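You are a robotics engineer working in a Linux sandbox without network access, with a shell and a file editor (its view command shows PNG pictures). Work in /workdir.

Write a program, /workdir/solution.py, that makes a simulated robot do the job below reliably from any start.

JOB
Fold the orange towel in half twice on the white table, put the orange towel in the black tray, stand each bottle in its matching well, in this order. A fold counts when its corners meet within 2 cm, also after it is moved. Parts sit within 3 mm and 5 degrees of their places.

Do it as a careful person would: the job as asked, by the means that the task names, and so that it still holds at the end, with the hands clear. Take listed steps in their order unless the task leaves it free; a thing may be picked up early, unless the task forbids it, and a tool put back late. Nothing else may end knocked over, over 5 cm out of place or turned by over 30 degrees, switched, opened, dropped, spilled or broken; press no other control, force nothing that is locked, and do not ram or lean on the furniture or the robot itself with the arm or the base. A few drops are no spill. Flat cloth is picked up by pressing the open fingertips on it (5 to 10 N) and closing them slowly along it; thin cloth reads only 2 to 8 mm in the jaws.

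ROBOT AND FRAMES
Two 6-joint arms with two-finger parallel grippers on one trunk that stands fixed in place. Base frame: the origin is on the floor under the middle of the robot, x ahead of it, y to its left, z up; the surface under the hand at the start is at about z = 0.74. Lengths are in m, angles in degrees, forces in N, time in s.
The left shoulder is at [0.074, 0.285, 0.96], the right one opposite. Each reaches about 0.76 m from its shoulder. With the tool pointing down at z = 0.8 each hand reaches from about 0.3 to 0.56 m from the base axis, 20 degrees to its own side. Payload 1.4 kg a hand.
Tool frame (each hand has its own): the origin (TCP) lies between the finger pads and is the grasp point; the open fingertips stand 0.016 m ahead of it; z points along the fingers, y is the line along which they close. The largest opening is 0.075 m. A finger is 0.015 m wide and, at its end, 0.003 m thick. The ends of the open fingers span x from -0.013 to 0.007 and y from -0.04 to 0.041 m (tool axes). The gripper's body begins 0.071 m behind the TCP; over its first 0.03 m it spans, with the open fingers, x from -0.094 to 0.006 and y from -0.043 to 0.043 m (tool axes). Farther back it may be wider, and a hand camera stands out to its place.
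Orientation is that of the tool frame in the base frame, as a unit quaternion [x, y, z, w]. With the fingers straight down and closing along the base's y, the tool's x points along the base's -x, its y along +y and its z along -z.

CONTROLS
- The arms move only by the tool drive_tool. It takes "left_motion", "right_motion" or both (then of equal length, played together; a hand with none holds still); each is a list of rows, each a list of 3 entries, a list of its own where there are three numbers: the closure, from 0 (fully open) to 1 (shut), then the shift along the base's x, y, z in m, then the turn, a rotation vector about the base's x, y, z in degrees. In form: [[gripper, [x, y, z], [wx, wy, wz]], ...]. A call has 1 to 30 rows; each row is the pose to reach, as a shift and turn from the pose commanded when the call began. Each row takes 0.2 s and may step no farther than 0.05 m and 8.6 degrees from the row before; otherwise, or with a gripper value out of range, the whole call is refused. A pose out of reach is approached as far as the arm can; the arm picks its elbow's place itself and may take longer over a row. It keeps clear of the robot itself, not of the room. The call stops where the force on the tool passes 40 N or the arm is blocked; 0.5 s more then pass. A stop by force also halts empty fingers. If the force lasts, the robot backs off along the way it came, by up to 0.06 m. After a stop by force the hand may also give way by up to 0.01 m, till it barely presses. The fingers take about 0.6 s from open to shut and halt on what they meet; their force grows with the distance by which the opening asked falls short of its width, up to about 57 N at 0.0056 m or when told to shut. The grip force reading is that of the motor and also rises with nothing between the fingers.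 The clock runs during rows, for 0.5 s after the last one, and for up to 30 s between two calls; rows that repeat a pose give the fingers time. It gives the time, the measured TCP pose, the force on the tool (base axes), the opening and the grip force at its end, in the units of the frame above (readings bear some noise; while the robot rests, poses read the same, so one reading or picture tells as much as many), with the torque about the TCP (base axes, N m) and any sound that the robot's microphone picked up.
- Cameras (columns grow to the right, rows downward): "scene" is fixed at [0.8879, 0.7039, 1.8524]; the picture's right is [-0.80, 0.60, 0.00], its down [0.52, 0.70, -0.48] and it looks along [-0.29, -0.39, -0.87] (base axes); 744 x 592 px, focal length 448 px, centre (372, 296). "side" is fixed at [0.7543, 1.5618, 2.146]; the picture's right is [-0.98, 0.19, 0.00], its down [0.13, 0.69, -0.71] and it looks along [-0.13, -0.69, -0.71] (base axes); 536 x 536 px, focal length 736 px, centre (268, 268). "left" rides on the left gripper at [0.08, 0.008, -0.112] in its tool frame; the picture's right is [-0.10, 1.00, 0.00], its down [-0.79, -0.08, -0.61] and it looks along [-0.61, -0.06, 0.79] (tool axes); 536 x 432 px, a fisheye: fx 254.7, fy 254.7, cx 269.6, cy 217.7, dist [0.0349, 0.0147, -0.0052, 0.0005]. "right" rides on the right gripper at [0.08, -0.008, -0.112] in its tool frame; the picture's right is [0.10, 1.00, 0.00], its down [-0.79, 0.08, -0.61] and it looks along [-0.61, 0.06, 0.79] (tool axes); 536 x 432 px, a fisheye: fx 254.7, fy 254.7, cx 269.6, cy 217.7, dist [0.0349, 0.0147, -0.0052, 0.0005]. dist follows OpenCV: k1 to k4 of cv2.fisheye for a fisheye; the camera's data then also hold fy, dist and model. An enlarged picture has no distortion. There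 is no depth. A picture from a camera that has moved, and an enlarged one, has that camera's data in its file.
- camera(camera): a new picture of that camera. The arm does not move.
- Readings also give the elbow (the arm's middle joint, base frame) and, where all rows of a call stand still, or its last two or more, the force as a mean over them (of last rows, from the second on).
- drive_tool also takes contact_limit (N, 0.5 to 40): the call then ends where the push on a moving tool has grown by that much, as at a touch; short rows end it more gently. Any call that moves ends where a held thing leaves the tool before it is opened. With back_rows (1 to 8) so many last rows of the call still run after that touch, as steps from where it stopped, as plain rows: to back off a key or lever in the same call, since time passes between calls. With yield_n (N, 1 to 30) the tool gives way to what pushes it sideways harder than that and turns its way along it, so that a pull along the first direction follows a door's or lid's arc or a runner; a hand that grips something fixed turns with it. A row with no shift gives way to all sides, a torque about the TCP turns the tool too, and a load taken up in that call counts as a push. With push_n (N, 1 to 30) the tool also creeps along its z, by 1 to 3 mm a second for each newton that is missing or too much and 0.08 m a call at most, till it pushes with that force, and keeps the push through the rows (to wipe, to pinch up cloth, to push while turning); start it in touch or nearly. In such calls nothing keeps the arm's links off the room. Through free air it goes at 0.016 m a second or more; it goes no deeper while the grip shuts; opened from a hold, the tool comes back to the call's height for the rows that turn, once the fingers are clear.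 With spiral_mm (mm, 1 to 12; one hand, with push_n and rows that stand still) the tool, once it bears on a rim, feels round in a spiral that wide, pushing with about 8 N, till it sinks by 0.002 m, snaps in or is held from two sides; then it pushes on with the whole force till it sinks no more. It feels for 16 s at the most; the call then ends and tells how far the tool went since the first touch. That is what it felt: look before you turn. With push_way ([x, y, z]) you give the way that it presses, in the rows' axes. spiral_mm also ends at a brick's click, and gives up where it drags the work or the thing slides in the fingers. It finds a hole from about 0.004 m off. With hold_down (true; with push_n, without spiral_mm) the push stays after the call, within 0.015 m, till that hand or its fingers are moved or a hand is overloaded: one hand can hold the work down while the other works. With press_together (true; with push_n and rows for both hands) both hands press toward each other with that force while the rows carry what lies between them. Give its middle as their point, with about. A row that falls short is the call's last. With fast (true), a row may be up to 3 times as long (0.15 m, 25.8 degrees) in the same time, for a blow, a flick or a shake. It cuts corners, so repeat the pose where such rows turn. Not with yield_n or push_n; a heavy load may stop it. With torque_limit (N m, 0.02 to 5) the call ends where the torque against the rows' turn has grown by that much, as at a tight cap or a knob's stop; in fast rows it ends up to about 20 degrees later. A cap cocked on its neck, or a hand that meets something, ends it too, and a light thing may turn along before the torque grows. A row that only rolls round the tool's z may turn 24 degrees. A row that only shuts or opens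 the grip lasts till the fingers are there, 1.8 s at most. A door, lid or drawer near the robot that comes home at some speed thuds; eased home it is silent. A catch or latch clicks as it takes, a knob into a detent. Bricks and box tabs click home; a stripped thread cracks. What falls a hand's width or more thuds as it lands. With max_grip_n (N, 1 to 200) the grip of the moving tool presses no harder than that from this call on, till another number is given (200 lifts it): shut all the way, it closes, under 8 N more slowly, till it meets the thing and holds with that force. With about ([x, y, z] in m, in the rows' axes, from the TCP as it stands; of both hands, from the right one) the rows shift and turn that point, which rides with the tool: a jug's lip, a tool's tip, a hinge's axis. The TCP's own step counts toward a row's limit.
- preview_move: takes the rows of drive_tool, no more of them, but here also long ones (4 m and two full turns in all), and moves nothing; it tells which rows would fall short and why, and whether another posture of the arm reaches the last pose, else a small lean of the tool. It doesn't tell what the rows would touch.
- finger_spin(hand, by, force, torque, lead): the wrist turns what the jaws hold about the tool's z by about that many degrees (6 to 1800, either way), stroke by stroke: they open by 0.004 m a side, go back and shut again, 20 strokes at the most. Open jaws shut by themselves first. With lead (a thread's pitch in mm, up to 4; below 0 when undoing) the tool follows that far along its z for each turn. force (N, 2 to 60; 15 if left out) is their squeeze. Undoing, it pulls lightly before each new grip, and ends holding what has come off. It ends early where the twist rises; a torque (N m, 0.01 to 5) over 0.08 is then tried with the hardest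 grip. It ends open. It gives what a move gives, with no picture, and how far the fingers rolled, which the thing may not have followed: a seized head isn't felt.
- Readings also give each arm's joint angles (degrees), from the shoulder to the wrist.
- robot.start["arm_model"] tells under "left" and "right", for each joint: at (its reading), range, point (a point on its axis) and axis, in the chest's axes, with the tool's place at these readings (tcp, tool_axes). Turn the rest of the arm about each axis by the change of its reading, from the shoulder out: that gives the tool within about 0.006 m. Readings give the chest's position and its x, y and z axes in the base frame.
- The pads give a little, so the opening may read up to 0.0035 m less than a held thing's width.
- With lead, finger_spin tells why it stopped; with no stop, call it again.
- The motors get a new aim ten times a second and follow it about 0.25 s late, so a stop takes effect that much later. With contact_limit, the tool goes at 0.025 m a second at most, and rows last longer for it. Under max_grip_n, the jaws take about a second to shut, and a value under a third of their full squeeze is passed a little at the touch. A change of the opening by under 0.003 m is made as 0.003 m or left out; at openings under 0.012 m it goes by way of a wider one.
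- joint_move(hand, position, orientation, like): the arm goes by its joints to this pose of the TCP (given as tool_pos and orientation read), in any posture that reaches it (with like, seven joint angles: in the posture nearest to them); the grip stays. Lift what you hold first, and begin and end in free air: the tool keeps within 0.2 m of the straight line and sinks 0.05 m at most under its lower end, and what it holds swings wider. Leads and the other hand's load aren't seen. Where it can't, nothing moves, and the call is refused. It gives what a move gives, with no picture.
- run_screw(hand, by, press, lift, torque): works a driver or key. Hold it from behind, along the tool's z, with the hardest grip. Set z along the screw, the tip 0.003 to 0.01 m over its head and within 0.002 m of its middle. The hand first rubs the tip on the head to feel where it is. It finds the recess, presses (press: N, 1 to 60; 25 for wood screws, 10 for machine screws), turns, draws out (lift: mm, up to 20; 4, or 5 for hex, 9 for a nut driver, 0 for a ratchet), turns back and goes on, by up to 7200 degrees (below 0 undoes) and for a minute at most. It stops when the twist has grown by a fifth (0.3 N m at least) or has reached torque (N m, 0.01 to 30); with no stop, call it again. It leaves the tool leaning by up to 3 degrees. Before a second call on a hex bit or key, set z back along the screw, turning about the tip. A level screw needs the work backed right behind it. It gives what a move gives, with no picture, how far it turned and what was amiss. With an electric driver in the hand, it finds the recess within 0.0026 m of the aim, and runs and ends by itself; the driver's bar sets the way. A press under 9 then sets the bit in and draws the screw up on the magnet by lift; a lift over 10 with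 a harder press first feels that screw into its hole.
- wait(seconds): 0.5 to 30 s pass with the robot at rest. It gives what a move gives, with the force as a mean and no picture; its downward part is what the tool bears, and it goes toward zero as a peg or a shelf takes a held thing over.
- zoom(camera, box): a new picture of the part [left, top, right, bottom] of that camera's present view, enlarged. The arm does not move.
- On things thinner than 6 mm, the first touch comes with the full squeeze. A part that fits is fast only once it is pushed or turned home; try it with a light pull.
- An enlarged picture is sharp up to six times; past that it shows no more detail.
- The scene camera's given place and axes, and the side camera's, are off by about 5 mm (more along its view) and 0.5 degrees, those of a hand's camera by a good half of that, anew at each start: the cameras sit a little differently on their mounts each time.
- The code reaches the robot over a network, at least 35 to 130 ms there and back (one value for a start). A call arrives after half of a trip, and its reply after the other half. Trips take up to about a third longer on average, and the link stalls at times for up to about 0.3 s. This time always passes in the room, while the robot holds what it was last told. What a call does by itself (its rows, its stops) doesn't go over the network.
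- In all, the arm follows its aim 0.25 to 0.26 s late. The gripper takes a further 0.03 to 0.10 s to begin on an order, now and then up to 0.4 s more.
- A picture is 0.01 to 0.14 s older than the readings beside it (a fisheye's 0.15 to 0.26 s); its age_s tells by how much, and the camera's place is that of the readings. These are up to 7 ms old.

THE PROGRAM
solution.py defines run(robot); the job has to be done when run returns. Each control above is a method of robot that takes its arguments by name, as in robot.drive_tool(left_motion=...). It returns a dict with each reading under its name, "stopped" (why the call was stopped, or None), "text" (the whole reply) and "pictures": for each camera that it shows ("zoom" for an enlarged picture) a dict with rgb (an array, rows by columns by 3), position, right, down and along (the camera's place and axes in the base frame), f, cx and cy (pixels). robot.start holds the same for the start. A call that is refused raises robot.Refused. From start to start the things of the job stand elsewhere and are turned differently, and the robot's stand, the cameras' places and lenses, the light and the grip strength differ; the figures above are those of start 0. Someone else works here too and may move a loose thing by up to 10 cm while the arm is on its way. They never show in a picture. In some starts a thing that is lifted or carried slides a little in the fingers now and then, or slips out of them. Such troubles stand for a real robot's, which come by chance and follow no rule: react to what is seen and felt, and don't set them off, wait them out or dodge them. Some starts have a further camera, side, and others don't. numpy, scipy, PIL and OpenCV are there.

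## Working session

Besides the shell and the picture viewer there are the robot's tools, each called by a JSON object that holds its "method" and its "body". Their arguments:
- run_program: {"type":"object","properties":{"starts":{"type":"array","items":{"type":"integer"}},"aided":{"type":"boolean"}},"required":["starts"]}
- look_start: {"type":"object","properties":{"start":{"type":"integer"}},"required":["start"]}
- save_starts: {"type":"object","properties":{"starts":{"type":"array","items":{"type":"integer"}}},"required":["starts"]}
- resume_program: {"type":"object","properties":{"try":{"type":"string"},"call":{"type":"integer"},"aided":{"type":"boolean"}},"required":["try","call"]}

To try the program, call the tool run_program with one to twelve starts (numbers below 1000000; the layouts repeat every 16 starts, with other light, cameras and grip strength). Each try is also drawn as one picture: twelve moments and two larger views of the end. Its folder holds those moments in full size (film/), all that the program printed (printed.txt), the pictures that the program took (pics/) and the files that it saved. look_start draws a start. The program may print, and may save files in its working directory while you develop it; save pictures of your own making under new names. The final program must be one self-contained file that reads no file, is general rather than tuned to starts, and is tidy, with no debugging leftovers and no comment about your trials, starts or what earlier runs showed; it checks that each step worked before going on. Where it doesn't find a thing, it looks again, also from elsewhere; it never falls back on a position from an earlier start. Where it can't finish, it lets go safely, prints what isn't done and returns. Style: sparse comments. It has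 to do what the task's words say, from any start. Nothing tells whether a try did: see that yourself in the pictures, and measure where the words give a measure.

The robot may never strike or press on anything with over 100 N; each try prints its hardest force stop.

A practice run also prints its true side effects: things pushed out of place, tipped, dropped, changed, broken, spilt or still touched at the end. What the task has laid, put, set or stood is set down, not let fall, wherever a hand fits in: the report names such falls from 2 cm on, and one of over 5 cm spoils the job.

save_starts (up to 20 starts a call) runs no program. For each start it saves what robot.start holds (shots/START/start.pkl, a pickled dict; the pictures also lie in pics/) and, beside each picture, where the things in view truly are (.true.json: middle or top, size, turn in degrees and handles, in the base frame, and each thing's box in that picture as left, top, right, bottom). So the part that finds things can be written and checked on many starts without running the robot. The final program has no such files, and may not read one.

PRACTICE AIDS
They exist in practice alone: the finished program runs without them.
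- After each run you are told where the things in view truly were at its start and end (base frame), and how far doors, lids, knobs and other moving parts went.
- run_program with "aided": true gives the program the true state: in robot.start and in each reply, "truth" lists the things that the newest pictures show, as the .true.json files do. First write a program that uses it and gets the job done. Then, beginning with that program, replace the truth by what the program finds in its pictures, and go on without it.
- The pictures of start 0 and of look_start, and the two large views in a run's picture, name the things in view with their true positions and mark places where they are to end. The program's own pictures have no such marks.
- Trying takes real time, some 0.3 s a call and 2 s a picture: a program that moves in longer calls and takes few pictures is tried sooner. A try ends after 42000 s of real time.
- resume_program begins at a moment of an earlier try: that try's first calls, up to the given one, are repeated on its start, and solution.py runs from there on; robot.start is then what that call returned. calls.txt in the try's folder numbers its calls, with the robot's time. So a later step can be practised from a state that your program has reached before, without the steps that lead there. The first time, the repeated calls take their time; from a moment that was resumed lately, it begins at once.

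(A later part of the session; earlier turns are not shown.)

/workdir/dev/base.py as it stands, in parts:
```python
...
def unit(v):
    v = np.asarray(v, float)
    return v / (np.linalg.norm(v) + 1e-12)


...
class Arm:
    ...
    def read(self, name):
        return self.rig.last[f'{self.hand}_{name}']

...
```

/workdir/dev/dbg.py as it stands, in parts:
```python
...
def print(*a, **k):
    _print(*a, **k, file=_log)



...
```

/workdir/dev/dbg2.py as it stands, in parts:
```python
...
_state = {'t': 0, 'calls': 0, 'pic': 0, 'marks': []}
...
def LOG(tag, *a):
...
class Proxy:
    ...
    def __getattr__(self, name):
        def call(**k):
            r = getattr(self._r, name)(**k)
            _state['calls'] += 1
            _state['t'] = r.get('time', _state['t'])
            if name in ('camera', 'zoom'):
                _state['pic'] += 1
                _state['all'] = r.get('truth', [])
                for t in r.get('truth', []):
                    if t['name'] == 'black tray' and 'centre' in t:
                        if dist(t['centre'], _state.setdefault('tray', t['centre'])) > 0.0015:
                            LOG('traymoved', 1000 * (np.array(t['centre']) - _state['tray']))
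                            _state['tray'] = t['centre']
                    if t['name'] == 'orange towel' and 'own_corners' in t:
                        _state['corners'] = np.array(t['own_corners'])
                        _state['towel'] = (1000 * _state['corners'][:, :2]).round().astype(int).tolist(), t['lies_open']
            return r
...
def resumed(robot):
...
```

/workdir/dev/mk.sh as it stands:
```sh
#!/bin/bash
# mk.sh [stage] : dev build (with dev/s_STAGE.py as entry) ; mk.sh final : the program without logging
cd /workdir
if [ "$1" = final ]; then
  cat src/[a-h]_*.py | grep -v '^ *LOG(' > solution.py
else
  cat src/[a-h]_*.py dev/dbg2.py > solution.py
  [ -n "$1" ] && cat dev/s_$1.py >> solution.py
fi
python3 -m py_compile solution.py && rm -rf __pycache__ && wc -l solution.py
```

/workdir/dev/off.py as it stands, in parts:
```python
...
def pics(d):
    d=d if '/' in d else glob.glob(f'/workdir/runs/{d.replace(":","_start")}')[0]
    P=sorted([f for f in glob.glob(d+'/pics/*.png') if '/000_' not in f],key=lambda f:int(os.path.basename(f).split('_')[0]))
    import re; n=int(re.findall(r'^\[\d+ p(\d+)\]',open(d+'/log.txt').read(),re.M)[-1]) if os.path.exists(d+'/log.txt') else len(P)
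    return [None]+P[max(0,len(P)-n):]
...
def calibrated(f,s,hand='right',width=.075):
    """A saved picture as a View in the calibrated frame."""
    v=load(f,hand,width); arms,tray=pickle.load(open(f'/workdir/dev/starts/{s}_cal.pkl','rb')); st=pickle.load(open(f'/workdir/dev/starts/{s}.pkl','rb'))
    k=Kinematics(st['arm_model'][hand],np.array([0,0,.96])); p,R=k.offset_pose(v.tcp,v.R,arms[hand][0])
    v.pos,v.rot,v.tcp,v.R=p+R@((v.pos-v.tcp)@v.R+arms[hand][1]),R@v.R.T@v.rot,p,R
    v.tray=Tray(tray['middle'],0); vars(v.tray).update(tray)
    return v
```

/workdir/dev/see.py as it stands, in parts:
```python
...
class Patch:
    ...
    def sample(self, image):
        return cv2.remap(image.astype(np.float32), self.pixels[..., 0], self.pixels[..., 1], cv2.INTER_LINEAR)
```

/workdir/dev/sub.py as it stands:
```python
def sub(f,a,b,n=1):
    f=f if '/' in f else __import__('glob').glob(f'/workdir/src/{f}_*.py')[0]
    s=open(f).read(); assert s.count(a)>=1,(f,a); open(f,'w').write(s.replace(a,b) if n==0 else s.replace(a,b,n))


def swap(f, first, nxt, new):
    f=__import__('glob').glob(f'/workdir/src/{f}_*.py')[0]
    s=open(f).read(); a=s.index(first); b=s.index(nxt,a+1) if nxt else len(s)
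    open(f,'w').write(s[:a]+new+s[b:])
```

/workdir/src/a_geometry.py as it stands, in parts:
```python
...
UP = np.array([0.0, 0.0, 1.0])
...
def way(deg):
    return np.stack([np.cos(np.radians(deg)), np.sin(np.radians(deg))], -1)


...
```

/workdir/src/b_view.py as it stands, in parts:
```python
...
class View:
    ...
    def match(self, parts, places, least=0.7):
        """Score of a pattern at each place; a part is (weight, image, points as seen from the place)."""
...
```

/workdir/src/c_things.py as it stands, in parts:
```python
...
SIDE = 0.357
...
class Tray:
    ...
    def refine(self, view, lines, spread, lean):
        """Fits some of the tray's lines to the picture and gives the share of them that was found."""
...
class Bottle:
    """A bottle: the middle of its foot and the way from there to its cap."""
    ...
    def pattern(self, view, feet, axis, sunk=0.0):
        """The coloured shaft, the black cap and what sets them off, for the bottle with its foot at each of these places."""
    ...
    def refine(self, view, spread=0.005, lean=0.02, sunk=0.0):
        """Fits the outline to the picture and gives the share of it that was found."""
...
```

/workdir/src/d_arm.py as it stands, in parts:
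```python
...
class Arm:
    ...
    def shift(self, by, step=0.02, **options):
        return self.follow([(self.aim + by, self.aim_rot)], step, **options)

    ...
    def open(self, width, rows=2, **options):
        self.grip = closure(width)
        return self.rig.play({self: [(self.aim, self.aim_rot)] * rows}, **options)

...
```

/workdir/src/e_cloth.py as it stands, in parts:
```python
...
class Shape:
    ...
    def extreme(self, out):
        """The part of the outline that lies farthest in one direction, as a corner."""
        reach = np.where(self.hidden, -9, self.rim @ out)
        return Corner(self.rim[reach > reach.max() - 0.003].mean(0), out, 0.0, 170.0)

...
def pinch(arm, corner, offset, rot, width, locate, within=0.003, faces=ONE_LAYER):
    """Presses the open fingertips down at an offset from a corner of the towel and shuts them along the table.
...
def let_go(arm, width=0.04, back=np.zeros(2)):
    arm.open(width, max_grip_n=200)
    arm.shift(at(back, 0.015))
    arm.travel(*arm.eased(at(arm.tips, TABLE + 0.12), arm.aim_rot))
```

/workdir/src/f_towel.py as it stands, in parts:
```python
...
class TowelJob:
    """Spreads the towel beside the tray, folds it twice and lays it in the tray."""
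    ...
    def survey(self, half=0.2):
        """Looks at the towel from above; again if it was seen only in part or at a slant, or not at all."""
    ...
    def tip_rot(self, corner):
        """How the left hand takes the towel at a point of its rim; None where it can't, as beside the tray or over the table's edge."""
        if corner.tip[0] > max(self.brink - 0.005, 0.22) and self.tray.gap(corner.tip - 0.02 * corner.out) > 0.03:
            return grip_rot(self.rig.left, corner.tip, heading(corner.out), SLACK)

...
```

```bash
cd /workdir && cat src/g_bottles.py
```

```text
TILTS = np.arange(-180, 180, 5)
YAWS = np.arange(0, 360, 10)
HOLDS = np.array([[tool_rot(yaw, tilt) for yaw in YAWS] for tilt in TILTS])
LYING = at(way(np.arange(0, 360, 15)), 0)
ROOMY, TIGHT = 0.016, 0.003
PLAY = 0.009

Grasp = namedtuple('Grasp', 'room height hold')


def hand_points(width):
    """Points on the fingers, the gripper's body and the camera, in the tool's frame."""
    points = [[x, side * (width / 2 + y), 0.016 - 0.087 * t] for t in np.linspace(0, 1, 9) for side in (-1, 1)
              for x in np.linspace(0.007, -0.009 - 0.07 * t, 2 + round(6 * t)) for y in (0, 0.004 + 0.016 * t)]
    points += itertools.product(np.linspace(-0.094, 0.006, 6), np.linspace(-0.05, 0.05, 6), [-0.071])
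    points += itertools.product((-0.1, -0.05, 0.0), (-0.05, 0, 0.05), (-0.11, -0.16))
    points += itertools.product((0.06, 0.08, 0.1), (-0.028, -0.008, 0.012), (-0.096, -0.13))
    return np.array(points + [[0.03, 0, -0.12]])


class Stand:
    """All the ways in which the hand can hold a bottle at one place: below the shoulder or, far off, by the cap."""

    def __init__(self, job, bottle, flattest=180):
        arm, self.bottle, self.gaps = job.arm, bottle, {}
        body = max(0.053, bottle.height - 0.045)
        self.heights = np.where((TILTS > 62) & bottle.upright, bottle.height - CAP_HEIGHT / 2, body)
        rots, places = bottle.frame @ HOLDS, bottle.grip(self.heights[:, None, None]) + np.zeros((len(YAWS), 3))
        out = way(arm.radial(bottle.foot))
        reach = np.full(rots.shape[:2], -99.0)
        for i, j in np.argwhere((rots[..., 2, 2] < -0.15) & (np.abs(rots[..., 2, 1]) < 0.3) & (np.abs(TILTS) <= flattest)[:, None]):
            reach[i, j] = min(arm.margin(places[i, j] + UP * rise, rots[i, j]) for rise in (0, 0.055))
        self.able = reach > min(8, reach.max() - 12)
        rots, places = rots[self.able], places[self.able]
        self.points = places[:, None] + hand_points(2 * (bottle.radius + PLAY)) @ rots.swapaxes(-1, -2)
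        eyes = places + UP * 0.03 + rots @ CAMERA
        self.sight = np.linspace(eyes, bottle.foot + UP * 0.025 + 0.02 * at(unit(eyes - bottle.foot), 0), 14, axis=1)
        self.free = np.min([job.floor_gap(self.points).min(-1) + 0.006, plate_gap(self.points).min(-1) - 0.01,
                            0.008 + plate_gap(self.sight).min(-1), (reach[self.able] - 8).clip(0) / 700], 0).clip(max=ROOMY)
        self.strain = 0.001 * (np.linalg.norm(rots[:, :2, 2] - 0.25 * out, axis=1) + 0.5 * (1 + unit(rots[:, :2, 0]) @ out)) + 0.02 * np.abs(rots[:, 2, 1])

    def rooms(self, others):
        for other in others:
            if other not in self.gaps:
                self.gaps[other] = np.minimum(other.gap(self.points).min(-1), 0.01 + 0.4 * other.gap(self.sight).min(-1).clip(0))
        rooms = np.full(self.able.shape, -1.0)
        rooms[self.able] = np.min([self.free] + [self.gaps[other] for other in others], 0) - self.strain
        return rooms

    def grasp(self, others, tilt=None):
        rooms = self.rooms(others)
        i = rooms.max(1).argmax() if tilt is None else tilt
        return Grasp(rooms[i].max(), self.heights[i], self.bottle.frame @ HOLDS[i, rooms[i].argmax()])


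def transfer(start, goal, others):
    """The room and the best two grasps, of one tilt to the bottle, that take it from one stand to another."""
    rooms = [stand.rooms(others).max(1) for stand in (start, goal)]
    tilt = (np.minimum(*rooms) + 0.1 * sum(rooms) - (start.heights != goal.heights)).argmax()
    return min(room[tilt] for room in rooms), start.grasp(others, tilt), goal.grasp(others, tilt)


class BottleJob:
    """Stands each bottle in the well of its colour, with the right arm."""

    def __init__(self, rig, tray, table):
        self.rig, self.arm, self.table, self.tray, self.near = rig, rig.right, table, tray, tray
        self.bottles, self.seated, self.held, self.surveys, self.tried = {}, set(), None, 0, []

    def home(self, colour):
        return Bottle(colour, self.near.well(colour) - UP * WELL_DEPTH)

    def others(self, colour):
        return [self.home(name) if name in self.seated else bottle for name, bottle in self.bottles.items() if name != colour]

    def floor_gap(self, points):
        """Height of points over the table, the tray and the towel in it."""
        local = (at(points, 0) - self.tray.middle) @ self.tray.rot[:, :2]
        tray, towel = self.tray.gap(points), (np.abs(local - [0, BAY]) - 0.1).max(-1)
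        height = points[..., 2] - TABLE
        return np.min([height, np.maximum(tray, height - RIM), np.maximum(towel, height - self.pile)], 0)

    @property
    def pile(self):
        """How high the towel stands; a bottle that has fallen on it shows how low it is there."""
        return min([0.05] + [b.point(b.height / 2)[2] - b.radius - TABLE for name, b in self.bottles.items()
                             if name not in self.seated and self.tray.gap(b.foot) < 0])

    def screen(self, view, colour):
        """Hides what stands in front of a bottle or, while it is not yet found, might be taken for it."""
        view = view.anew()
        for other in self.others(colour):
            if colour not in self.bottles or dist(other.foot, view.pos) < dist(self.bottles[colour].foot, view.pos):
                view.hide(other.hull(view), 0.004)
        return view

    def spot(self, view, colour, places, axes=(UP,), expected=False):
        """The bottle of this colour at one of these places, and how well it fits the picture."""
        view, best = self.screen(view, colour), (0.6 if expected else 0.85 if colour == 'white' else 0.75, None)
        for score, bottle in itertools.islice(Bottle(colour).search(view, places, axes), 5):
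            if score < 0.9 or best[0] > 0.93:
                break
            loose = not bottle.upright or self.tray.gap(bottle.foot) < 0
            found = [bottle.refine(view, spread, lean * (8 if loose else 1)) for spread, lean in ((0.008, 0.02), (0.003, 0.01))][-1]
            LOG('spot', colour, bottle.upright, score, found, bottle.shows(view), bottle)
            best = max(best, (found - 0.5 * ramp(bottle.shows(view), 0.7, 0.25) - 0.04 * loose, bottle), key=lambda fit: fit[0])
        return best

    def stock(self, view, tray):
        """The bottles that the picture shows in the wells of this tray."""
        self.near, self.seated, self.bottles = tray, set(), {}
        for colour in sorted(SIZES, key=lambda name: dist(tray.well(name), view.pos)):
            bottle, screened = self.home(colour), self.screen(view, colour)
            found = bottle.refine(screened, 0.003, 0.02, WELL_DEPTH)
            LOG('inspect', colour, found, bottle.shows(screened, WELL_DEPTH), 1000 * (bottle.foot - self.home(colour).foot))
            if found > 0.78 and bottle.shows(screened, WELL_DEPTH) > 0.55 and dist(bottle.foot, self.home(colour).foot) < 0.01:
                self.seated.add(colour)
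                self.bottles[colour] = bottle
        return self.bottles

    def inspect(self):
        """Looks at the tray anew and notes which bottles stand in their wells; as they hide part of it, its last place is tried too."""
        view, known = self.arm.overlook(self.tray.outline), copy.copy(self.tray)
        known.shift_to(view, 0.02, [self.home(name) for name in self.seated])
        known.refine(view, known.sides(view), 0.004, 0.02)
        seen = Tray.find(view, known.colours)
        tray, self.bottles = max(((tray, self.stock(view, tray)) for tray in (seen, known) if tray), key=lambda pair: len(pair[1]))
        self.seated = set(self.bottles)
        self.near = self.tray = tray.levelled() if seen or self.seated else find_tray(self.arm, self.tray)

    def survey(self):
        """Looks over the table till it has seen all the bottles, standing or lying."""
        self.inspect()
        places = at(lattice(self.table.low - 0.015, self.table.high - [0, 0.28], 0.008), TABLE).reshape(-1, 3)
        places[self.tray.gap(places) < 0, 2] += 0.022
        shifts = [[0.02, -0.27], [0.25, -0.2], [0, -0.03], [-0.06, -0.3], [0.27, 0.03], [0.15, -0.32], [0.05, 0.25], [0.3, 0.25]]
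        for shift in shifts[self.surveys % 2:] + shifts[:self.surveys % 2]:
            missing = [colour for colour in SIZES if colour not in self.bottles]
            if not missing:
                break
            middle = self.tray.middle[:2] + shift
            view = self.arm.overlook(at(middle + box_rim(np.array([0.16, 0.14]), 2), TABLE + 0.05))
            around = places[np.linalg.norm(places[:, :2] - middle, axis=1) < 0.4]
            for colour in missing:
                view.hide(self.tray.circle(self.tray.colours.index(colour), WELL_PITCH / 2, 0, np.arange(0, 360, 30)), 0.002)
                fit = self.spot(view, colour, around)
                if fit[0] < 0.93:
                    fit = max(fit, self.spot(view, colour, around[::2], LYING), key=lambda fit: fit[0])
                if fit[1]:
                    self.bottles[colour] = fit[1].settled(self.tray.gap(fit[1].foot) < 0.05)
        self.surveys += 1

    def plan(self):
        """The bottle to move next, its two grasps and where it goes; the order is the one that leaves most room."""
        todo = [colour for colour in self.bottles if colour not in self.seated]
        starts = {colour: Stand(self, self.bottles[colour]) for colour in todo}
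        goals = {colour: Stand(self, self.home(colour), 45) for colour in todo}
        standing = [b for b in self.others(None) if b.colour in self.seated]

        @functools.cache
        def best(left):
            options = [(0.0, None)] if not left else []
            for colour in sorted(left):
                others = standing + [(starts if name in left else goals)[name].bottle for name in todo if name != colour]
                direct = transfer(starts[colour], goals[colour], others)[0]
                relayed = min(starts[colour].grasp(others).room, goals[colour].grasp(others).room) - 0.005
                cost = (ROOMY - max(direct, relayed)) ** 2 + 0.001 * len(left) * max(0, self.tried.count(colour) - 2)
                options.append((cost + best(left - {colour})[0], (colour, direct >= relayed)))
            return min(options, key=lambda option: option[0])

        colour, direct = best(frozenset(todo))[1]
        others, self.tried = self.others(colour), self.tried + [colour]
        goal = goals[colour] if direct else self.layby(starts[colour], goals[colour], others)
        room, pick, place = transfer(starts[colour], goal, others)
        if room < -0.005:
            raise Setback(f'there is no room to move the {colour} bottle')
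        return colour, pick, place, goal.bottle, direct

    def free_places(self, colour, near, out, count):
        """Free places on the table about so far from the shoulder, the nearest first."""
        places = at(lattice(self.tray.middle[:2] - [0.2, 0.4], self.tray.middle[:2] + [0.4, 0.4], 0.03), TABLE).reshape(-1, 3)
        gap = np.min([self.tray.gap(places), places[:, 0] - 0.2] + [other.gap(places) for other in self.others(colour)], 0)
        off = np.abs(np.linalg.norm(places[:, :2] - self.arm.kin.base, axis=1) - out)
        score = np.minimum(gap, 0.1) - 0.3 * off - 0.05 * np.linalg.norm(places - near, axis=1) + self.table.holds(places, 0.07)
        return places[np.argsort(-score)[:count]]

    def layby(self, start, goal, others):
        """A place to put a bottle down and take it anew, where one grasp can't bring it to its well."""
        bottle = start.bottle
        places = np.concatenate([self.free_places(bottle.colour, bottle.foot, out, 2) for out in (0.36, 0.45, 0.53)])
        stands = [Stand(self, Bottle(bottle.colour, place)) for place in places]
        room, stand = max(((min(transfer(start, s, others)[0], transfer(s, goal, others)[0] + 0.004), s) for s in stands), key=lambda r: r[0])
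        if room > TIGHT or bottle.upright:
            return stand
        axes = [at(way(self.arm.radial(places[2]) + off), 0) for off in (135, 180, 225)]
        stands = [Stand(self, Bottle(bottle.colour, place + UP * bottle.radius - axis * bottle.height / 2, axis))
                  for place in places[:4] for axis in axes]
        return max(stands, key=lambda s: min(transfer(start, s, others)[0], transfer(s, stand, others)[0] + 0.004))

    def pick(self, colour, grasp):
        """Looks for a bottle from close by, straddles it and grips it."""
        arm, bottle = self.arm, self.bottles[colour]
        hover = max(bottle.point(bottle.height)[2] - bottle.grip(grasp.height)[2], bottle.radius) + 0.035
        above = bottle.grip(grasp.height) + UP * hover - 0.04 * at(grasp.hold[:, 2], 0)
        arm.travel(*arm.eased(above, grasp.hold, 8, np.zeros(3)), 2 * (bottle.radius + PLAY))
        view = arm.look()
        for other in [bottle] + [b for b in self.others(colour) if b.colour not in self.seated and dist(b.foot, bottle.foot) < 0.12]:
            under = other.point(other.height / 2 * (not other.upright)) - UP * other.radius * (not other.upright)
            seen = self.spot(view, other.colour, under + at(lattice((-0.035, -0.035), (0.036, 0.036), 0.005), 0), [other.axis], True)[1]
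            if other is bottle and (seen is None or seen.axis @ bottle.axis < 0.97):
                raise Setback(f'the {colour} bottle is not where it was')
            self.bottles[other.colour] = seen or other
        LOG('hover', colour, 1000 * (self.bottles[colour].foot - bottle.foot), self.bottles[colour].axis, 1000 * (arm.aim - arm.pos))
        rot = swing(bottle.axis, self.bottles[colour].settled(True).axis) @ grasp.hold
        bottle = self.bottles[colour]
        if min([1] + [o.gap(bottle.grip(grasp.height) + hand_points(arm.width) @ rot.T).min() for o in self.others(colour)]) < min(grasp.room - 0.008, 0):
            raise Setback(f'another bottle is in the way of the {colour} one')
        arm.nudge(bottle.grip(grasp.height) - arm.pos, rot @ arm.aim_rot.T, hover)
        for attempt in range(3):
            found = bottle.refine(self.screen(arm.look().anew(True), colour), 0.005, 0.01 if bottle.upright else 0.04)
            miss = bottle.grip(grasp.height) - arm.pos
            LOG('straddle', found, 1000 * miss, bottle.axis)
            if found < 0.55:
                raise Setback(f'the {colour} bottle is not between the fingers')
            if attempt == 2 or np.linalg.norm(miss[:2]) < 0.0025 and abs(miss[2]) < 0.004:
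                break
            arm.nudge(miss)
        self.held = Bottle(colour, (bottle.foot - arm.pos) @ arm.rot * [1, 0, 1], unit(bottle.axis @ arm.rot * [1, 0, 1]))
        del self.bottles[colour]
        arm.open(0.0, max_grip_n=30)
        self.check()

    def check(self):
        if self.arm.width < 0.018 or 'left the tool' in str(self.rig.last['stopped']):
            colour, self.held = self.held.colour, None
            raise Setback(f'the {colour} bottle left the fingers')

    def in_hand(self):
        return Bottle(self.held.colour, self.arm.pos + self.arm.rot @ self.held.foot, self.arm.rot @ self.held.axis)

    def regard(self, view, doubt=0.7):
        """Measures anew how the bottle sits in the fingers, where it may have slid."""
        view, bottle = view.anew(True), self.in_hand()
        for other in self.others(bottle.colour):
            if dist(other.foot, view.pos) < dist(bottle.foot, view.pos):
                view.hide(other.hull(view), 0.01)
        found = bottle.refine_held(view, self.arm.pos, self.arm.rot, 1.3)
        if found < doubt:
            slid = self.in_hand()
            better = [slid.refine_held(view, self.arm.pos, self.arm.rot, slack) for slack in (8, 4, 1.5)][-1]
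            found, bottle = max((found + 0.06, bottle), (better, slid), key=lambda fit: fit[0])
        foot, axis = (bottle.foot - self.arm.pos) @ self.arm.rot, bottle.axis @ self.arm.rot
        LOG('regard', found, 1000 * (foot - self.held.foot), np.degrees(axis - self.held.axis))
        self.held = Bottle(bottle.colour, foot, axis)

    def holding(self, foot, rot, axis=UP):
        """The pose, turned about like rot, that holds the bottle along an axis with its foot here."""
        rot = swing(rot @ self.held.axis, axis) @ rot
        return foot - rot @ self.held.foot, rot

    def carry(self, end):
        """Takes the bottle to a pose of the hand, no higher over the table than the things on the way ask for."""
        arm, held, others = self.arm, self.held, self.others(self.held.colour)
        upright = self.in_hand().upright and (end[1] @ held.axis)[2] > 0.9
        rim = np.array([np.cross(held.axis, [0, 1, 0]), [0, 1, 0]]) * held.radius
        body = np.concatenate([held.point(z) + way(np.arange(0, 360, 30)) @ rim for z in (0, 0.035, 0.07)] + [[held.point(held.height)]])
        hull, lifts = np.concatenate([body, hand_points(arm.width)]), np.arange(0, 0.14, 0.02)
        joints = [arm.kin.angles(*pose)[0] for pose in ((arm.aim, arm.aim_rot), end)]

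        def route(via):
            stops = np.array([arm.aim[:2], via, end[0][:2]])
            run = np.cumsum([0, dist(stops[0], via), dist(via, stops[2]) + 1e-6])
            shares = np.linspace(0, 1, 3 + int(max(run[-1] / 0.02, angle(arm.aim_rot, end[1]) / 6)))
            rots = [arm.kin.pose(joints[0] + (joints[1] - joints[0]) * t)[1] for t in shares]
            rots = np.array([self.holding(UP, rot)[1] for rot in rots] if upright else rots)
            places = at(np.stack([np.interp(shares * run[-1], run, c) for c in stops.T], -1), 0)
            points = places[:, None] + hull @ rots.swapaxes(-1, -2)
            ground = TABLE + 0.018 + (self.pile + 0.015) * ramp(self.tray.gap(points), 0.06, 0.02)
            places[:, 2] = (ground - points[..., 2]).max(1)
            tried = points + UP * (places[:, 2:, None] + lifts[:, None, None, None])
            blocked = np.min([np.ones(tried.shape[:2])] + [other.gap(tried).min(-1) for other in others], 0)
            need = (blocked < np.minimum(0.013, blocked[0, [0, -1]].min() - 0.001).clip(0.004)).sum(0).clip(max=len(lifts) - 1)
            need = np.max([np.pad(need, 1)[k:k + len(need)] for k in range(3)], 0)
            places[:, 2] += lifts[need]
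            return run[-1] + 3 * lifts[need].sum() + plate_gap(points + UP * places[:, 2:, None]).clip(max=0).sum() * -9, list(zip(places, rots))

        vias = [p[:2] + far * way(out) for p in (arm.aim, end[0]) for far in (0.06, 0.12) for out in range(0, 360, 45)]
        vias = [via for via in vias if self.table.holds(via, 0.03) and via[0] > 0.22 and 0.25 < dist(via, arm.kin.base) < 0.6]
        cost, poses = min(map(route, vias + [(arm.aim + end[0])[:2] / 2]), key=lambda r: r[0])
        LOG('route', cost, len(poses), max(pos[2] for pos, _ in poses) - arm.aim[2])
        poses = [arm.eased(*pose, 5, np.zeros(3)) for pose in [(at(arm.aim, max(poses[0][0][2], arm.aim[2])), arm.aim_rot)] + poses[1:]]
        arrived = arm.follow(poses + [end], 0.025)
        self.check()
        if not arrived:
            raise Setback('the arm was stopped')

    def landmarks(self, view):
        """The lines of the tray and those of the bottles in its wells, as far as they are in sight."""
        view, lines = view.anew(), []
        for bottle in sorted(self.others(self.held.colour), key=lambda bottle: dist(bottle.foot, view.pos)):
            if bottle.colour in self.seated:
                lines += view.uncovered(bottle.outline(view, bottle.foot, self.near.rot[:, 2], WELL_DEPTH))
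            view.hide(bottle.hull(view), 0.006)
        return view.uncovered(self.near.rings() + self.near.sides(view)), lines

    def sight(self, reach=0.0):
        """Finds the held bottle and its well in one picture; gives the step from its foot to the well's mouth."""
        colour, tray, view = self.held.colour, self.near, self.arm.look()
        self.regard(view, 0.9 if reach else 0.7)
        view.hide(self.in_hand().hull(view), 0.006)
        if reach:
            tray.shift_to(view, reach, [self.home(name) for name in self.seated])
        rough = tray.refine(view, sum(self.landmarks(view), []), 0.004, 0.01)
        lines, bottles = self.landmarks(view)
        found = tray.refine(view, lines + bottles * (sum(len(points) for points, _ in lines) < 70), 0.002, 0.01)
        step = tray.well(colour) - self.in_hand().foot
        LOG('sight', (rough, found, sum(len(points) for points, _ in lines)), 1000 * step, np.degrees(tray.rot[:2, 2] - self.in_hand().axis[:2]), self.tray.colours.index(colour), colour)
        if max(rough, found) < 0.5:
            raise Setback('the wells are not where they were')
        return step

    def lower(self, most):
        """Lowers the bottle in short steps, by no more than this, till something bears it; tells how far it went."""
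        arm, start, bears, slow = self.arm, self.arm.pos, self.arm.force[2], False
        for _ in range(12):
            before = arm.pos
            arm.shift(np.clip(0.5 * at(start - before, 0), -0.001, 0.001) * (start[2] - before[2] < 0.012) - UP * 0.007, 0.004)
            LOG('lower', 1000 * (arm.pos - start), arm.force)
            self.check()
            push, again, slow = arm.force[2] - bears, slow, before[2] - arm.pos[2] < 0.003
            if start[2] - arm.pos[2] > most or push > 6 or slow and (again or push > 2.5):
                break
        return start[2] - arm.pos[2]

    def insert(self, rot):
        """Brings the bottle over its well by sight and lowers it in."""
        arm, colour = self.arm, self.held.colour
        self.near = copy.copy(self.tray)
        self.carry(self.holding(self.near.well(colour) + [0, -0.035, 0.052], rot))
        for aside in np.outer((0, 0, 0.003, -0.003, 0), unit(at(-rot[:, 0], 0))):
            self.sight(0.03)
            pos, turned = self.holding(self.near.well(colour) + UP * 0.014, arm.rot)
            arm.nudge(pos - arm.pos, turned @ arm.rot.T)
            step = self.sight() + aside
            for _ in range(3):
                if np.linalg.norm(step[:2]) > 0.0015:
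                    arm.nudge(at(step, step[2] + 0.014 - np.clip(step[2] + 0.014, -0.006, 0.004)))
                    step = self.sight() + aside
            hover = arm.aim
            sunk = self.lower(WELL_DEPTH - step[2]) + step[2]
            LOG('sunk', sunk)
            if sunk > 0.015:
                return
            arm.follow([(hover + [0, y, 0.026], arm.aim_rot) for y in (0, -0.035)], 0.01)
            self.check()
        raise Setback(f'the {colour} bottle would not go into its well')

    def set_down(self, goal, rot):
        arm = self.arm
        self.carry(self.holding(goal.foot + UP * 0.02, rot, goal.axis))
        self.regard(arm.look(), 0.9)
        pos, turned = self.holding(goal.foot + UP * 0.015, arm.rot, goal.axis)
        arm.nudge(pos - arm.pos, turned @ arm.rot.T, 0.01)
        self.lower(0.035)

    def release(self):
        arm, self.held = self.arm, None
        arm.open(max(arm.width + 2 * PLAY, 0.055), max_grip_n=200)
        arm.follow([arm.eased(arm.aim + UP * rise, arm.aim_rot, 8, np.zeros(3)) for rise in (0.02, 0.04, 0.06, 0.085)], 0.02)

    def move_next(self):
        colour, pick, place, goal, direct = self.plan()
        LOG('plan', colour, direct, pick.room, place.room, [(heading(-g.hold[:, 0]), math.degrees(math.acos(-g.hold[2, 2]))) for g in (pick, place)], goal.foot, goal.axis)
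        self.pick(colour, pick)
        if direct:
            self.insert(place.hold)
            self.seated.add(colour)
        else:
            self.set_down(goal, place.hold)
        self.bottles[colour], self.near = goal, self.tray
        self.release()

    def put_aside(self):
        """Frees the hand after a setback, setting down what it still holds."""
        self.near = self.tray
        for out in (0.45, 0.4, 0.5):
            if self.held:
                bottle = self.in_hand()
                axis = UP if bottle.upright else unit(at(bottle.axis, 0))
                place = self.free_places(bottle.colour, bottle.foot, out, 1)[0]
                rot = turn(UP, (self.arm.radial(place) - self.arm.radial(bottle.foot)) * bottle.upright) @ self.arm.rot
                with contextlib.suppress(Setback):
                    self.set_down(Bottle(bottle.colour, place + UP * bottle.radius * (not bottle.upright), axis), rot)
                    break
        self.release()

    def stand_all(self):
        """Gives the colours of the bottles that are not in their wells at the end."""
        for _ in range(8):
            try:
                self.survey()
                if len(self.seated) == len(SIZES):
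                    break
                for _ in range(12):
                    if len(self.seated) < len(self.bottles):
                        self.move_next()
            except Setback as setback:
                LOG('setback', setback)
                self.put_aside()
        return [colour for colour in SIZES if colour not in self.seated]
```

```bash
cd /workdir && awk '/^\[447 /{f=1} /^\[469 /{f=0} f' runs/147_start193/log.txt | grep -v raw | cut -c1-170;  awk '/^\[624 /{f=1} f' runs/147_start193/log.txt | grep -v -E 'raw|inspect' | awk '$3!="spot" || ($7>0.72 && $8>0.2)' | cut -c1-170 | head -40; for s in 183 188 189 190 191 192 193 202 182 185 200; do echo "$s: $(awk '/stage stow/{f=1} /stage bottles/{f=0} f' runs/147_start$s/log.txt | grep -E 'snap|held' | sed -E 's/.*snap ALL ([0-9]+).*/\1/; s/.*held right (.*)/[w \1]/' | tr '\n' ' ')"; done; python3 dev/p.py 4 400 147:193 101-105 144-146 >/dev/null; cat dev/p.py
```

```text
[447 p100] snap ALL 16 (317 260 744) ((4 7 4) (1 3 14) (1 -9 17))
[447 p100] loose 141.3807 -6.3984
[455 p102] hover right [ 0.0897 -0.8282]
[459 p103] touch right floor 0.7457 miss [-0.8 -3.1] True (-2.5000 -3.5000 5.0000)
[464 p104] touch right floor 0.7462 miss [ 0.7 -1.6] False (0.6000 -0.4000 3.9000)
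[465 p104] shut right [ 6.  10.8 12.2] (7.1000 4.1000 3.5000)
[466 p104] held right 0.0088
[467 p105] snap ALL 30 (316 256 744) ((4 6 4) (1 -5 14) (-1 -24 17))
[468 p105] bank -14 68
[624 p144] spot yellow True 1.3583 0.7903 0.7500 foot [ 423.9 -260.3  762. ] err [-12.2 -42.9  34.2]
[624 p144] spot yellow False 1.2786 0.7258 0.7500 foot [ 443.  -231.6  796. ] err [-31.7 -28.9   9.1]
[624 p144] spot yellow False 1.1929 0.9839 0.3600 foot [ 402.5 -274.3  788.3] err [-8.1 -4.2  4.9]
[624 p144] spot yellow False 1.0307 0.7500 0.4511 foot [285.6   1.6 796.9] err [-107.8  196.3    6.8]
[624 p144] plan yellow True 0.0149 0.0119 ((49.9027 10.5628) (-0.0000 0.0000)) [ 0.3619 -0.0103  0.744 ] [0. 0. 1.]
[627 p145] setback the yellow bottle is not where it was
[635 p147] spot yellow True 1.3206 0.7419 0.7910 foot [ 403.6 -266.9  774.7] err [-38.2 -48.5  46.1]
[635 p147] spot yellow False 1.3113 0.7903 0.8333 foot [ 431.5 -217.7  774.2] err [-40.7 -20.8   1.6]
[635 p147] spot yellow False 1.2250 0.7419 0.9690 foot [ 414.9 -268.1  775.1] err [-63.5 -44.5  14. ]
[635 p147] spot yellow False 1.0902 0.7600 0.4762 foot [328.1  18.8 773.5] err [-90.6 195.9   3.9]
[635 p147] spot yellow False 1.0486 0.7903 0.2500 foot [ 381.6 -269.1  791.6] err [  0.3 -46.   19.6]
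[635 p147] plan yellow True 0.0015 0.0002 ((34.3504 59.9561) (170.0000 25.0000)) [ 0.3621 -0.0098  0.744 ] [0. 0. 1.]
[638 p148] setback the yellow bottle is not where it was
[649 p151] spot yellow True 1.5011 0.7742 0.7816 foot [ 409.5 -261.   778.3] err [-32.3 -41.6  49.8]
[649 p151] spot yellow True 1.1708 0.7581 0.7500 foot [ 427.5 -260.   756.7] err [ -7.8 -42.4  28.9]
[649 p151] spot yellow True 1.0939 0.7419 0.6846 foot [ 442.1 -216.8  761.4] err [-2.  10.2 32.6]
[649 p151] spot yellow False 1.3948 0.9677 0.4388 foot [ 404.4 -273.9  785.6] err [-6.5 -3.4  3.4]
[649 p151] spot yellow False 1.3185 0.7419 0.8333 foot [ 435.1 -217.4  778.9] err [-37.5 -19.8   6.4]
[649 p151] spot yellow False 1.0839 0.7258 0.6677 foot [ 365.  -264.1  770.4] err [-16.1 -41.9  -7.4]
[652 p152] spot yellow True 1.5536 0.7581 0.7500 foot [ 409.2 -260.4  769.9] err [-22.9 -42.7  42.4]
[652 p152] spot yellow True 0.9540 0.7258 0.7495 foot [ 419.6 -259.8  755.9] err [ -8.6 -42.3  28.2]
[652 p152] spot yellow False 1.3529 0.9839 0.5045 foot [ 401.4 -275.7  782.7] err [-12.   -4.1   1.2]
[652 p152] spot yellow False 1.3340 0.7500 0.3445 foot [ 399.8 -262.4  774.3] err [-80.8 -42.2   2. ]
[658 p154] spot yellow True 1.0122 0.7258 0.3680 foot [ 435.3 -214.7  765.4] err [14.6 12.3 37.3]
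[658 p154] spot yellow True 0.9039 0.8226 0.5700 foot [ 424.7 -279.4  737.5] err [ -6.3 -56.   10.5]
[658 p154] spot yellow False 1.3639 0.9839 0.5194 foot [ 408.4 -280.2  785.8] err [-10.2  -7.1   3. ]
[658 p154] spot yellow False 1.3042 0.7742 0.5633 foot [ 451.7 -241.1  807.2] err [-25.6 -32.9  21.6]
[667 p157] spot yellow True 1.2478 0.7419 0.8016 foot [ 402.5 -261.3  775.8] err [-39.9 -45.2  46.7]
[667 p157] spot yellow True 1.1131 0.7258 0.6667 foot [ 422.  -228.9  767.2] err [-22.8  -0.2  38.1]
[667 p157] spot yellow False 1.1597 1.0000 0.3685 foot [ 399.1 -275.3  780.2] err [-12.7  -4.3  -0.5]
[667 p157] spot yellow False 1.1596 0.7258 0.6908 foot [ 352.  -267.7  772.8] err [-29.1 -42.9  -4.1]
[673 p159] spot yellow True 1.3690 0.7903 0.7548 foot [ 405.6 -268.6  774.1] err [-36.  -49.3  45.7]
[673 p159] spot yellow True 1.0739 0.7581 0.7628 foot [ 425.1 -240.7  759.9] err [-14.2 -16.7  32.2]
[673 p159] spot yellow False 1.2111 0.7419 0.7123 foot [ 352.4 -267.9  768.3] err [-29.  -44.1  -2.4]
[673 p159] spot yellow False 1.1436 0.9839 0.3737 foot [ 395.3 -276.   787.6] err [-15.   -5.8   4.7]
[673 p159] plan yellow True 0.0157 0.0119 ((30.0598 13.9501) (-0.0000 0.0000)) [ 0.3621 -0.0084  0.744 ] [0. 0. 1.]
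[676 p160] setback the yellow bottle is not where it was
[687 p163] spot yellow True 1.3580 0.7419 0.7500 foot [ 418.3 -261.3  768.1] err [-18.9 -43.3  40.2]
[687 p163] spot yellow False 1.3339 0.7258 0.8073 foot [ 433.8 -217.5  780. ] err [-38.8 -19.8   7.5]
[687 p163] spot yellow False 1.2896 0.9839 0.3468 foot [ 406.  -274.5  784.8] err [-5.7 -3.6  3.3]
183: 9 13 12 [w 0.0087] 12 12 10 13 
188: 13 11 [w 0.0086] 13 11 13 12 
189: 11 11 [w 0.0082] 12 10 13 12 
190: 14 16 [w 0.0086] 19 14 15 15 
191: 13 17 16 [w 0.0088] 18 23 24 24 
192: 16 15 [w 0.0089] 15 18 19 19 
193: 15 16 [w 0.0088] 30 33 36 35 
202: 16 17 17 [w 0.0090] 17 14 13 13 
182: 11 12 [w 0.0086] 12 11 10 9 
185: 20 21 [w 0.0090] 21 15 17 17 
200: 14 16 [w 0.0078] 16 14 17 16 
# p.py cols width RUN:START n n a-b ... : montage of pictures by ordinal
exec(open('/workdir/dev/off.py').read())
ims=[]
for a in sys.argv[3:]:
    if ':' in a: P,name=pics(a),a; continue
    r=[int(v) for v in a.split('-')]
    for n in range(r[0],min(r[-1]+1,len(P))):
        im=np.ascontiguousarray(cv2.imread(P[n])[...,::-1]); w=int(sys.argv[2])
        im=cv2.resize(im,(w,im.shape[0]*w//im.shape[1]),interpolation=cv2.INTER_AREA)
        cv2.putText(im,f'{name} p{n}',(3,14),0,.5,(0,255,255),1); ims.append(im)
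save(ims,int(sys.argv[1]))
```

View /tmp/m.png

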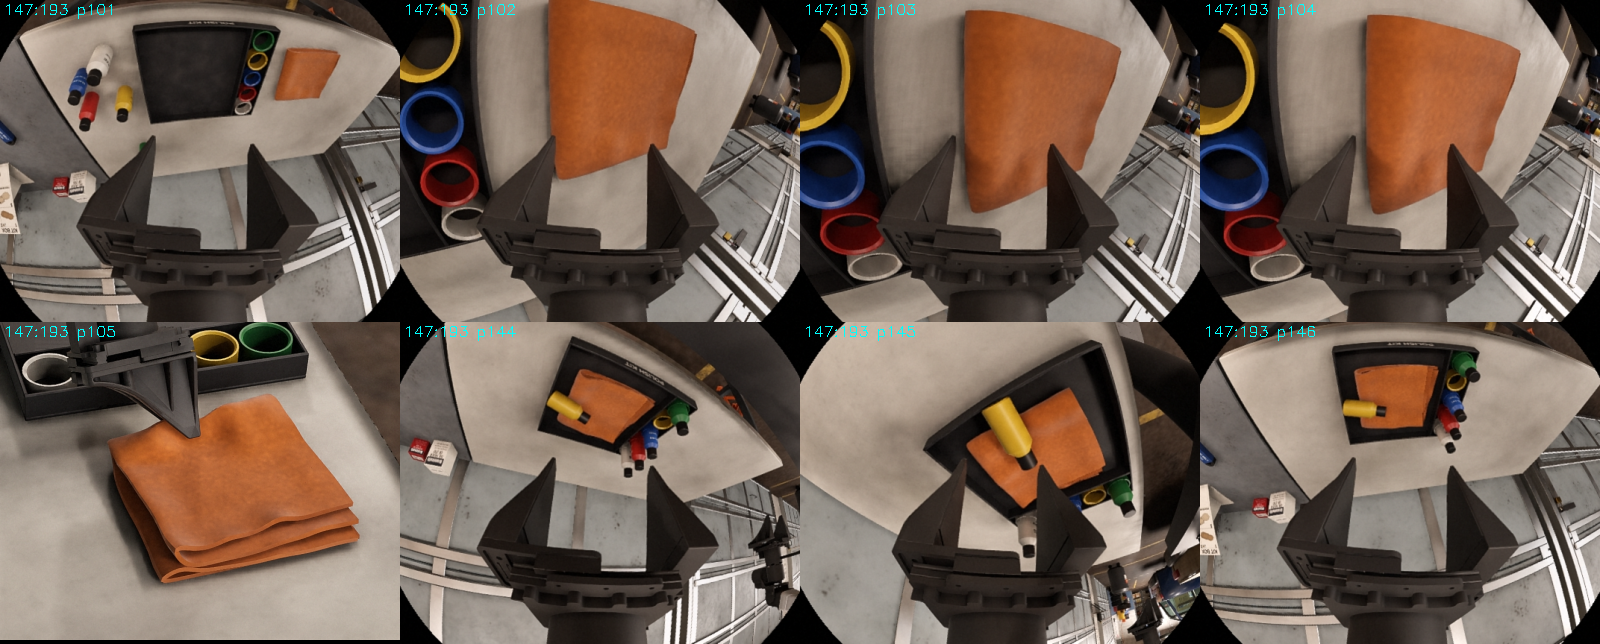

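```bash
cd /workdir && cp -r src dev/src_147 && python3 - <<'E'
exec(open('dev/sub.py').read())
sub('dev/dbg2.py','''            r = getattr(self._r, name)(**k)
''','''            assert _state['calls'] < _state.get('most', 1100), 'too many calls'
            r = getattr(self._r, name)(**k)
''')
E
cat > dev/s_pl.py <<'E'


def stage(robot):
    rig, tray = resumed(robot)
    job, arm = TowelJob(rig, tray), rig.left
    job.middle = np.array([max(job.brink + 0.15, 0.41) - SIDE / 4, job.low[1] + 0.12])
    for width in (0.022, 0.03, 0.04, 0.05):
        corner = job.survey(0.17).extreme(way(45))
        try:
            LOG('width', width)
            pinch(arm, corner, -0.045 * corner.out, job.tip_rot(corner), width, None, 1)
            arm.shift(UP * 0.08)
            LOG('lifted', arm.width)
            LOG('snap', rig, arm.tips - UP * 0.05, 0.15)
            arm.shift(-UP * 0.085)
        except Setback as s:
            LOG('setback', s)
        let_go(arm)
E
bash dev/mk.sh pl; cat > /tmp/t.py <<'E'
exec(open('/workdir/dev/off.py').read())
P=pics('147:193')
for n in (144,145,151,152,157):
    v=calibrated(P[n],193)
    b=Bottle('yellow',np.array([.405,-.274,.785]),unit([.35,.93,-.15]))
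    f=[b.refine(v,s,l) for s,l in ((.008,.16),(.003,.08))]
    feet=b.foot[None]; parts=b.pattern(v,feet,b.axis)[:2]
    print(n,f,b.axis,[v.match([p],feet,.35)[0] for p in parts]); print(v.sample(v.hsv,b.foot+parts[1][2][0]).round(2).tolist())
E
python3 /tmp/t.py | sed -E 's/([0-9]\.[0-9]{2})[0-9]+/\1/g'
```

```text
2200 solution.py
144 [0.96, 0.98] [ 0.42  0.89  -0.14] [np.float32(0.99), np.float32(0.32)]
[[19.44, 0.87, 0.20], [13.73, 0.05, 0.56], [32.08, 0.63, 0.20], [15.43, 0.63, 0.20], [5.34, 0.09, 0.55], [17.96, 0.34, 0.18]]
145 [0.95, 0.96] [0.09 0.99 0.08] [np.float32(1.0), np.float32(0.70)]
[[20.15, 0.28, 0.27], [6.5, 0.10, 0.37], [13.48, 0.38, 0.12], [15.53, 0.25, 0.31], [101.76, 0.07, 0.38], [12.69, 0.23, 0.14]]
151 [0.95, 1.0] [ 0.42  0.89 -0.13] [np.float32(1.0), np.float32(0.31)]
[[20.51, 0.93, 0.18], [122.04, 0.07, 0.54], [27.97, 0.75, 0.20], [16.55, 0.69, 0.18], [353.05, 0.07, 0.55], [14.60, 0.31, 0.15]]
152 [0.96, 0.96] [ 0.35  0.93 -0.09 ] [np.float32(1.0), np.float32(0.49)]
[[18.09, 0.79, 0.17], [6.82, 0.10, 0.46], [24.80, 0.37, 0.12], [15.47, 0.74, 0.17], [14.46, 0.11, 0.47], [17.04, 0.28, 0.14]]
157 [0.96, 0.98] [ 0.38  0.91  -0.08 ] [np.float32(1.0), np.float32(0.39)]
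[[19.10, 0.85, 0.17], [196.25, 0.09, 0.50], [26.13, 0.68, 0.17], [19.86, 0.68, 0.20], [11.11, 0.10, 0.55], [13.40, 0.46, 0.15]]
```

{"method": "resume_program", "body": {"try": "147_start190", "call": 238, "aided": true}}

```text
start 190: the program ran to its end; ended at 478 s after 78 calls; force stops 0; side effects: none; picture: runs/148_start190/film.png
truly, at the start (base frame, m): orange towel middle [0.505, 0.301, 0.761], its own corners [[0.462, 0.36, 0.743], [0.394, 0.252, 0.743], [0.676, 0.253, 0.745], [0.519, 0.42, 0.744]], 30% lying open; white table top [0.65, 0.115, 0.74], turned -90.0 degrees; black tray top [0.47, -0.108, 0.744], turned -90.0 degrees; glaze bottle middle [0.437, -0.388, 0.795], turned -154.0 degrees; polish bottle middle [0.514, -0.387, 0.795], turned -126.0 degrees; sealant bottle middle [0.534, -0.306, 0.79], turned -42.0 degrees; compound bottle middle [0.339, -0.334, 0.79], turned 60.0 degrees; wax bottle middle [0.788, -0.207, 0.785], turned 98.0 degrees; black tray middle [0.47, -0.075, 0.755], turned -90.0 degrees
truly, at the end (base frame, m): orange towel middle [0.441, 0.213, 0.756], its own corners [[0.535, 0.272, 0.761], [0.516, 0.293, 0.753], [0.514, 0.286, 0.746], [0.52, 0.287, 0.766]], 24% lying open; white table top [0.65, 0.115, 0.74], turned -90.0 degrees; black tray top [0.47, -0.108, 0.744], turned -90.0 degrees; glaze bottle middle [0.437, -0.388, 0.795], turned -154.0 degrees; polish bottle middle [0.514, -0.387, 0.795], turned -126.0 degrees; sealant bottle middle [0.534, -0.306, 0.79], turned -42.0 degrees; compound bottle middle [0.339, -0.334, 0.79], turned 60.0 degrees; wax bottle middle [0.788, -0.207, 0.785], turned 98.0 degrees; black tray middle [0.47, -0.075, 0.755], turned -90.0 degrees
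```

```bash
cd /workdir; d=$(ls -d runs/[0-9]* | sort -V | tail -1); echo $d; grep -v -E 'shape|snap' $d/log.txt | cut -c1-160
```

```text
runs/148_start190
[3 p1] mount left [-4.6 -1.3  6.6] 0.9333
[6 p2] width 0.0220
[10 p3] hover left [0. 0.]
[12 p3] touch left floor 0.7472 miss [-0.3 -1.8] True (-4.7000 0.5000 10.9000)
[13 p3] call left  [ 6.5  1.7 27. ] 1.7000 stopped in row 7 (left hand): the held thing left the tool; the commanded pose is now the measured one
[14 p3] shut left [ 3.9 -0.4  5.2] (-0.3000 -0.4000 1.9000)
[15 p3] held left 0.0000
[15 p3] setback the fingers did not catch the towel
[24 p5] width 0.0300
[28 p6] hover left [0. 0.]
[30 p6] touch left floor 0.7469 miss [-2.4 -1.1] True (-4.1000 -0.5000 10.1000)
[31 p6] call left  [ 2.8 -1.1 22.9] 0.4000 stopped in row 5 (left hand): the held thing left the tool; the commanded pose is now the measured one
[32 p6] shut left [ 6.2 -0.9  5.4] (-0.5000 -0.9000 2.0000)
[33 p6] held left 0.0000
[33 p6] setback the fingers did not catch the towel
[42 p8] width 0.0400
[46 p9] hover left [0. 0.]
[48 p9] touch left floor 0.7468 miss [-2.4  0.3] True (-2.1000 0.4000 9.1000)
[49 p9] call left  [ 5.5  0.6 22.7] 1.7000 stopped in row 5 (left hand): the held thing left the tool; the commanded pose is now the measured one
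[50 p9] shut left [ 6.7 -2.2  4.8] (0.6000 0.2000 1.8000)
[51 p9] held left 0.0062
[52 p9] lifted 0.0062
   raw [[508, 295, 841], [503, 306, 753], [502, 298, 746], [493, 299, 830]]
[63 p12] width 0.0500
[67 p13] hover left [0. 0.]
[69 p13] touch left floor 0.7517 miss [-3.5 -1.4] True (-1.1000 1.0000 10.5000)
[70 p13] shut left [0.  5.4 0.9] (-1.3000 2.2000 12.2000)
[71 p13] held left 0.0084
[72 p13] lifted 0.0084
   raw [[519, 285, 856], [515, 293, 753], [514, 286, 746], [509, 283, 852]]
[77 p14] end 477.8000
```

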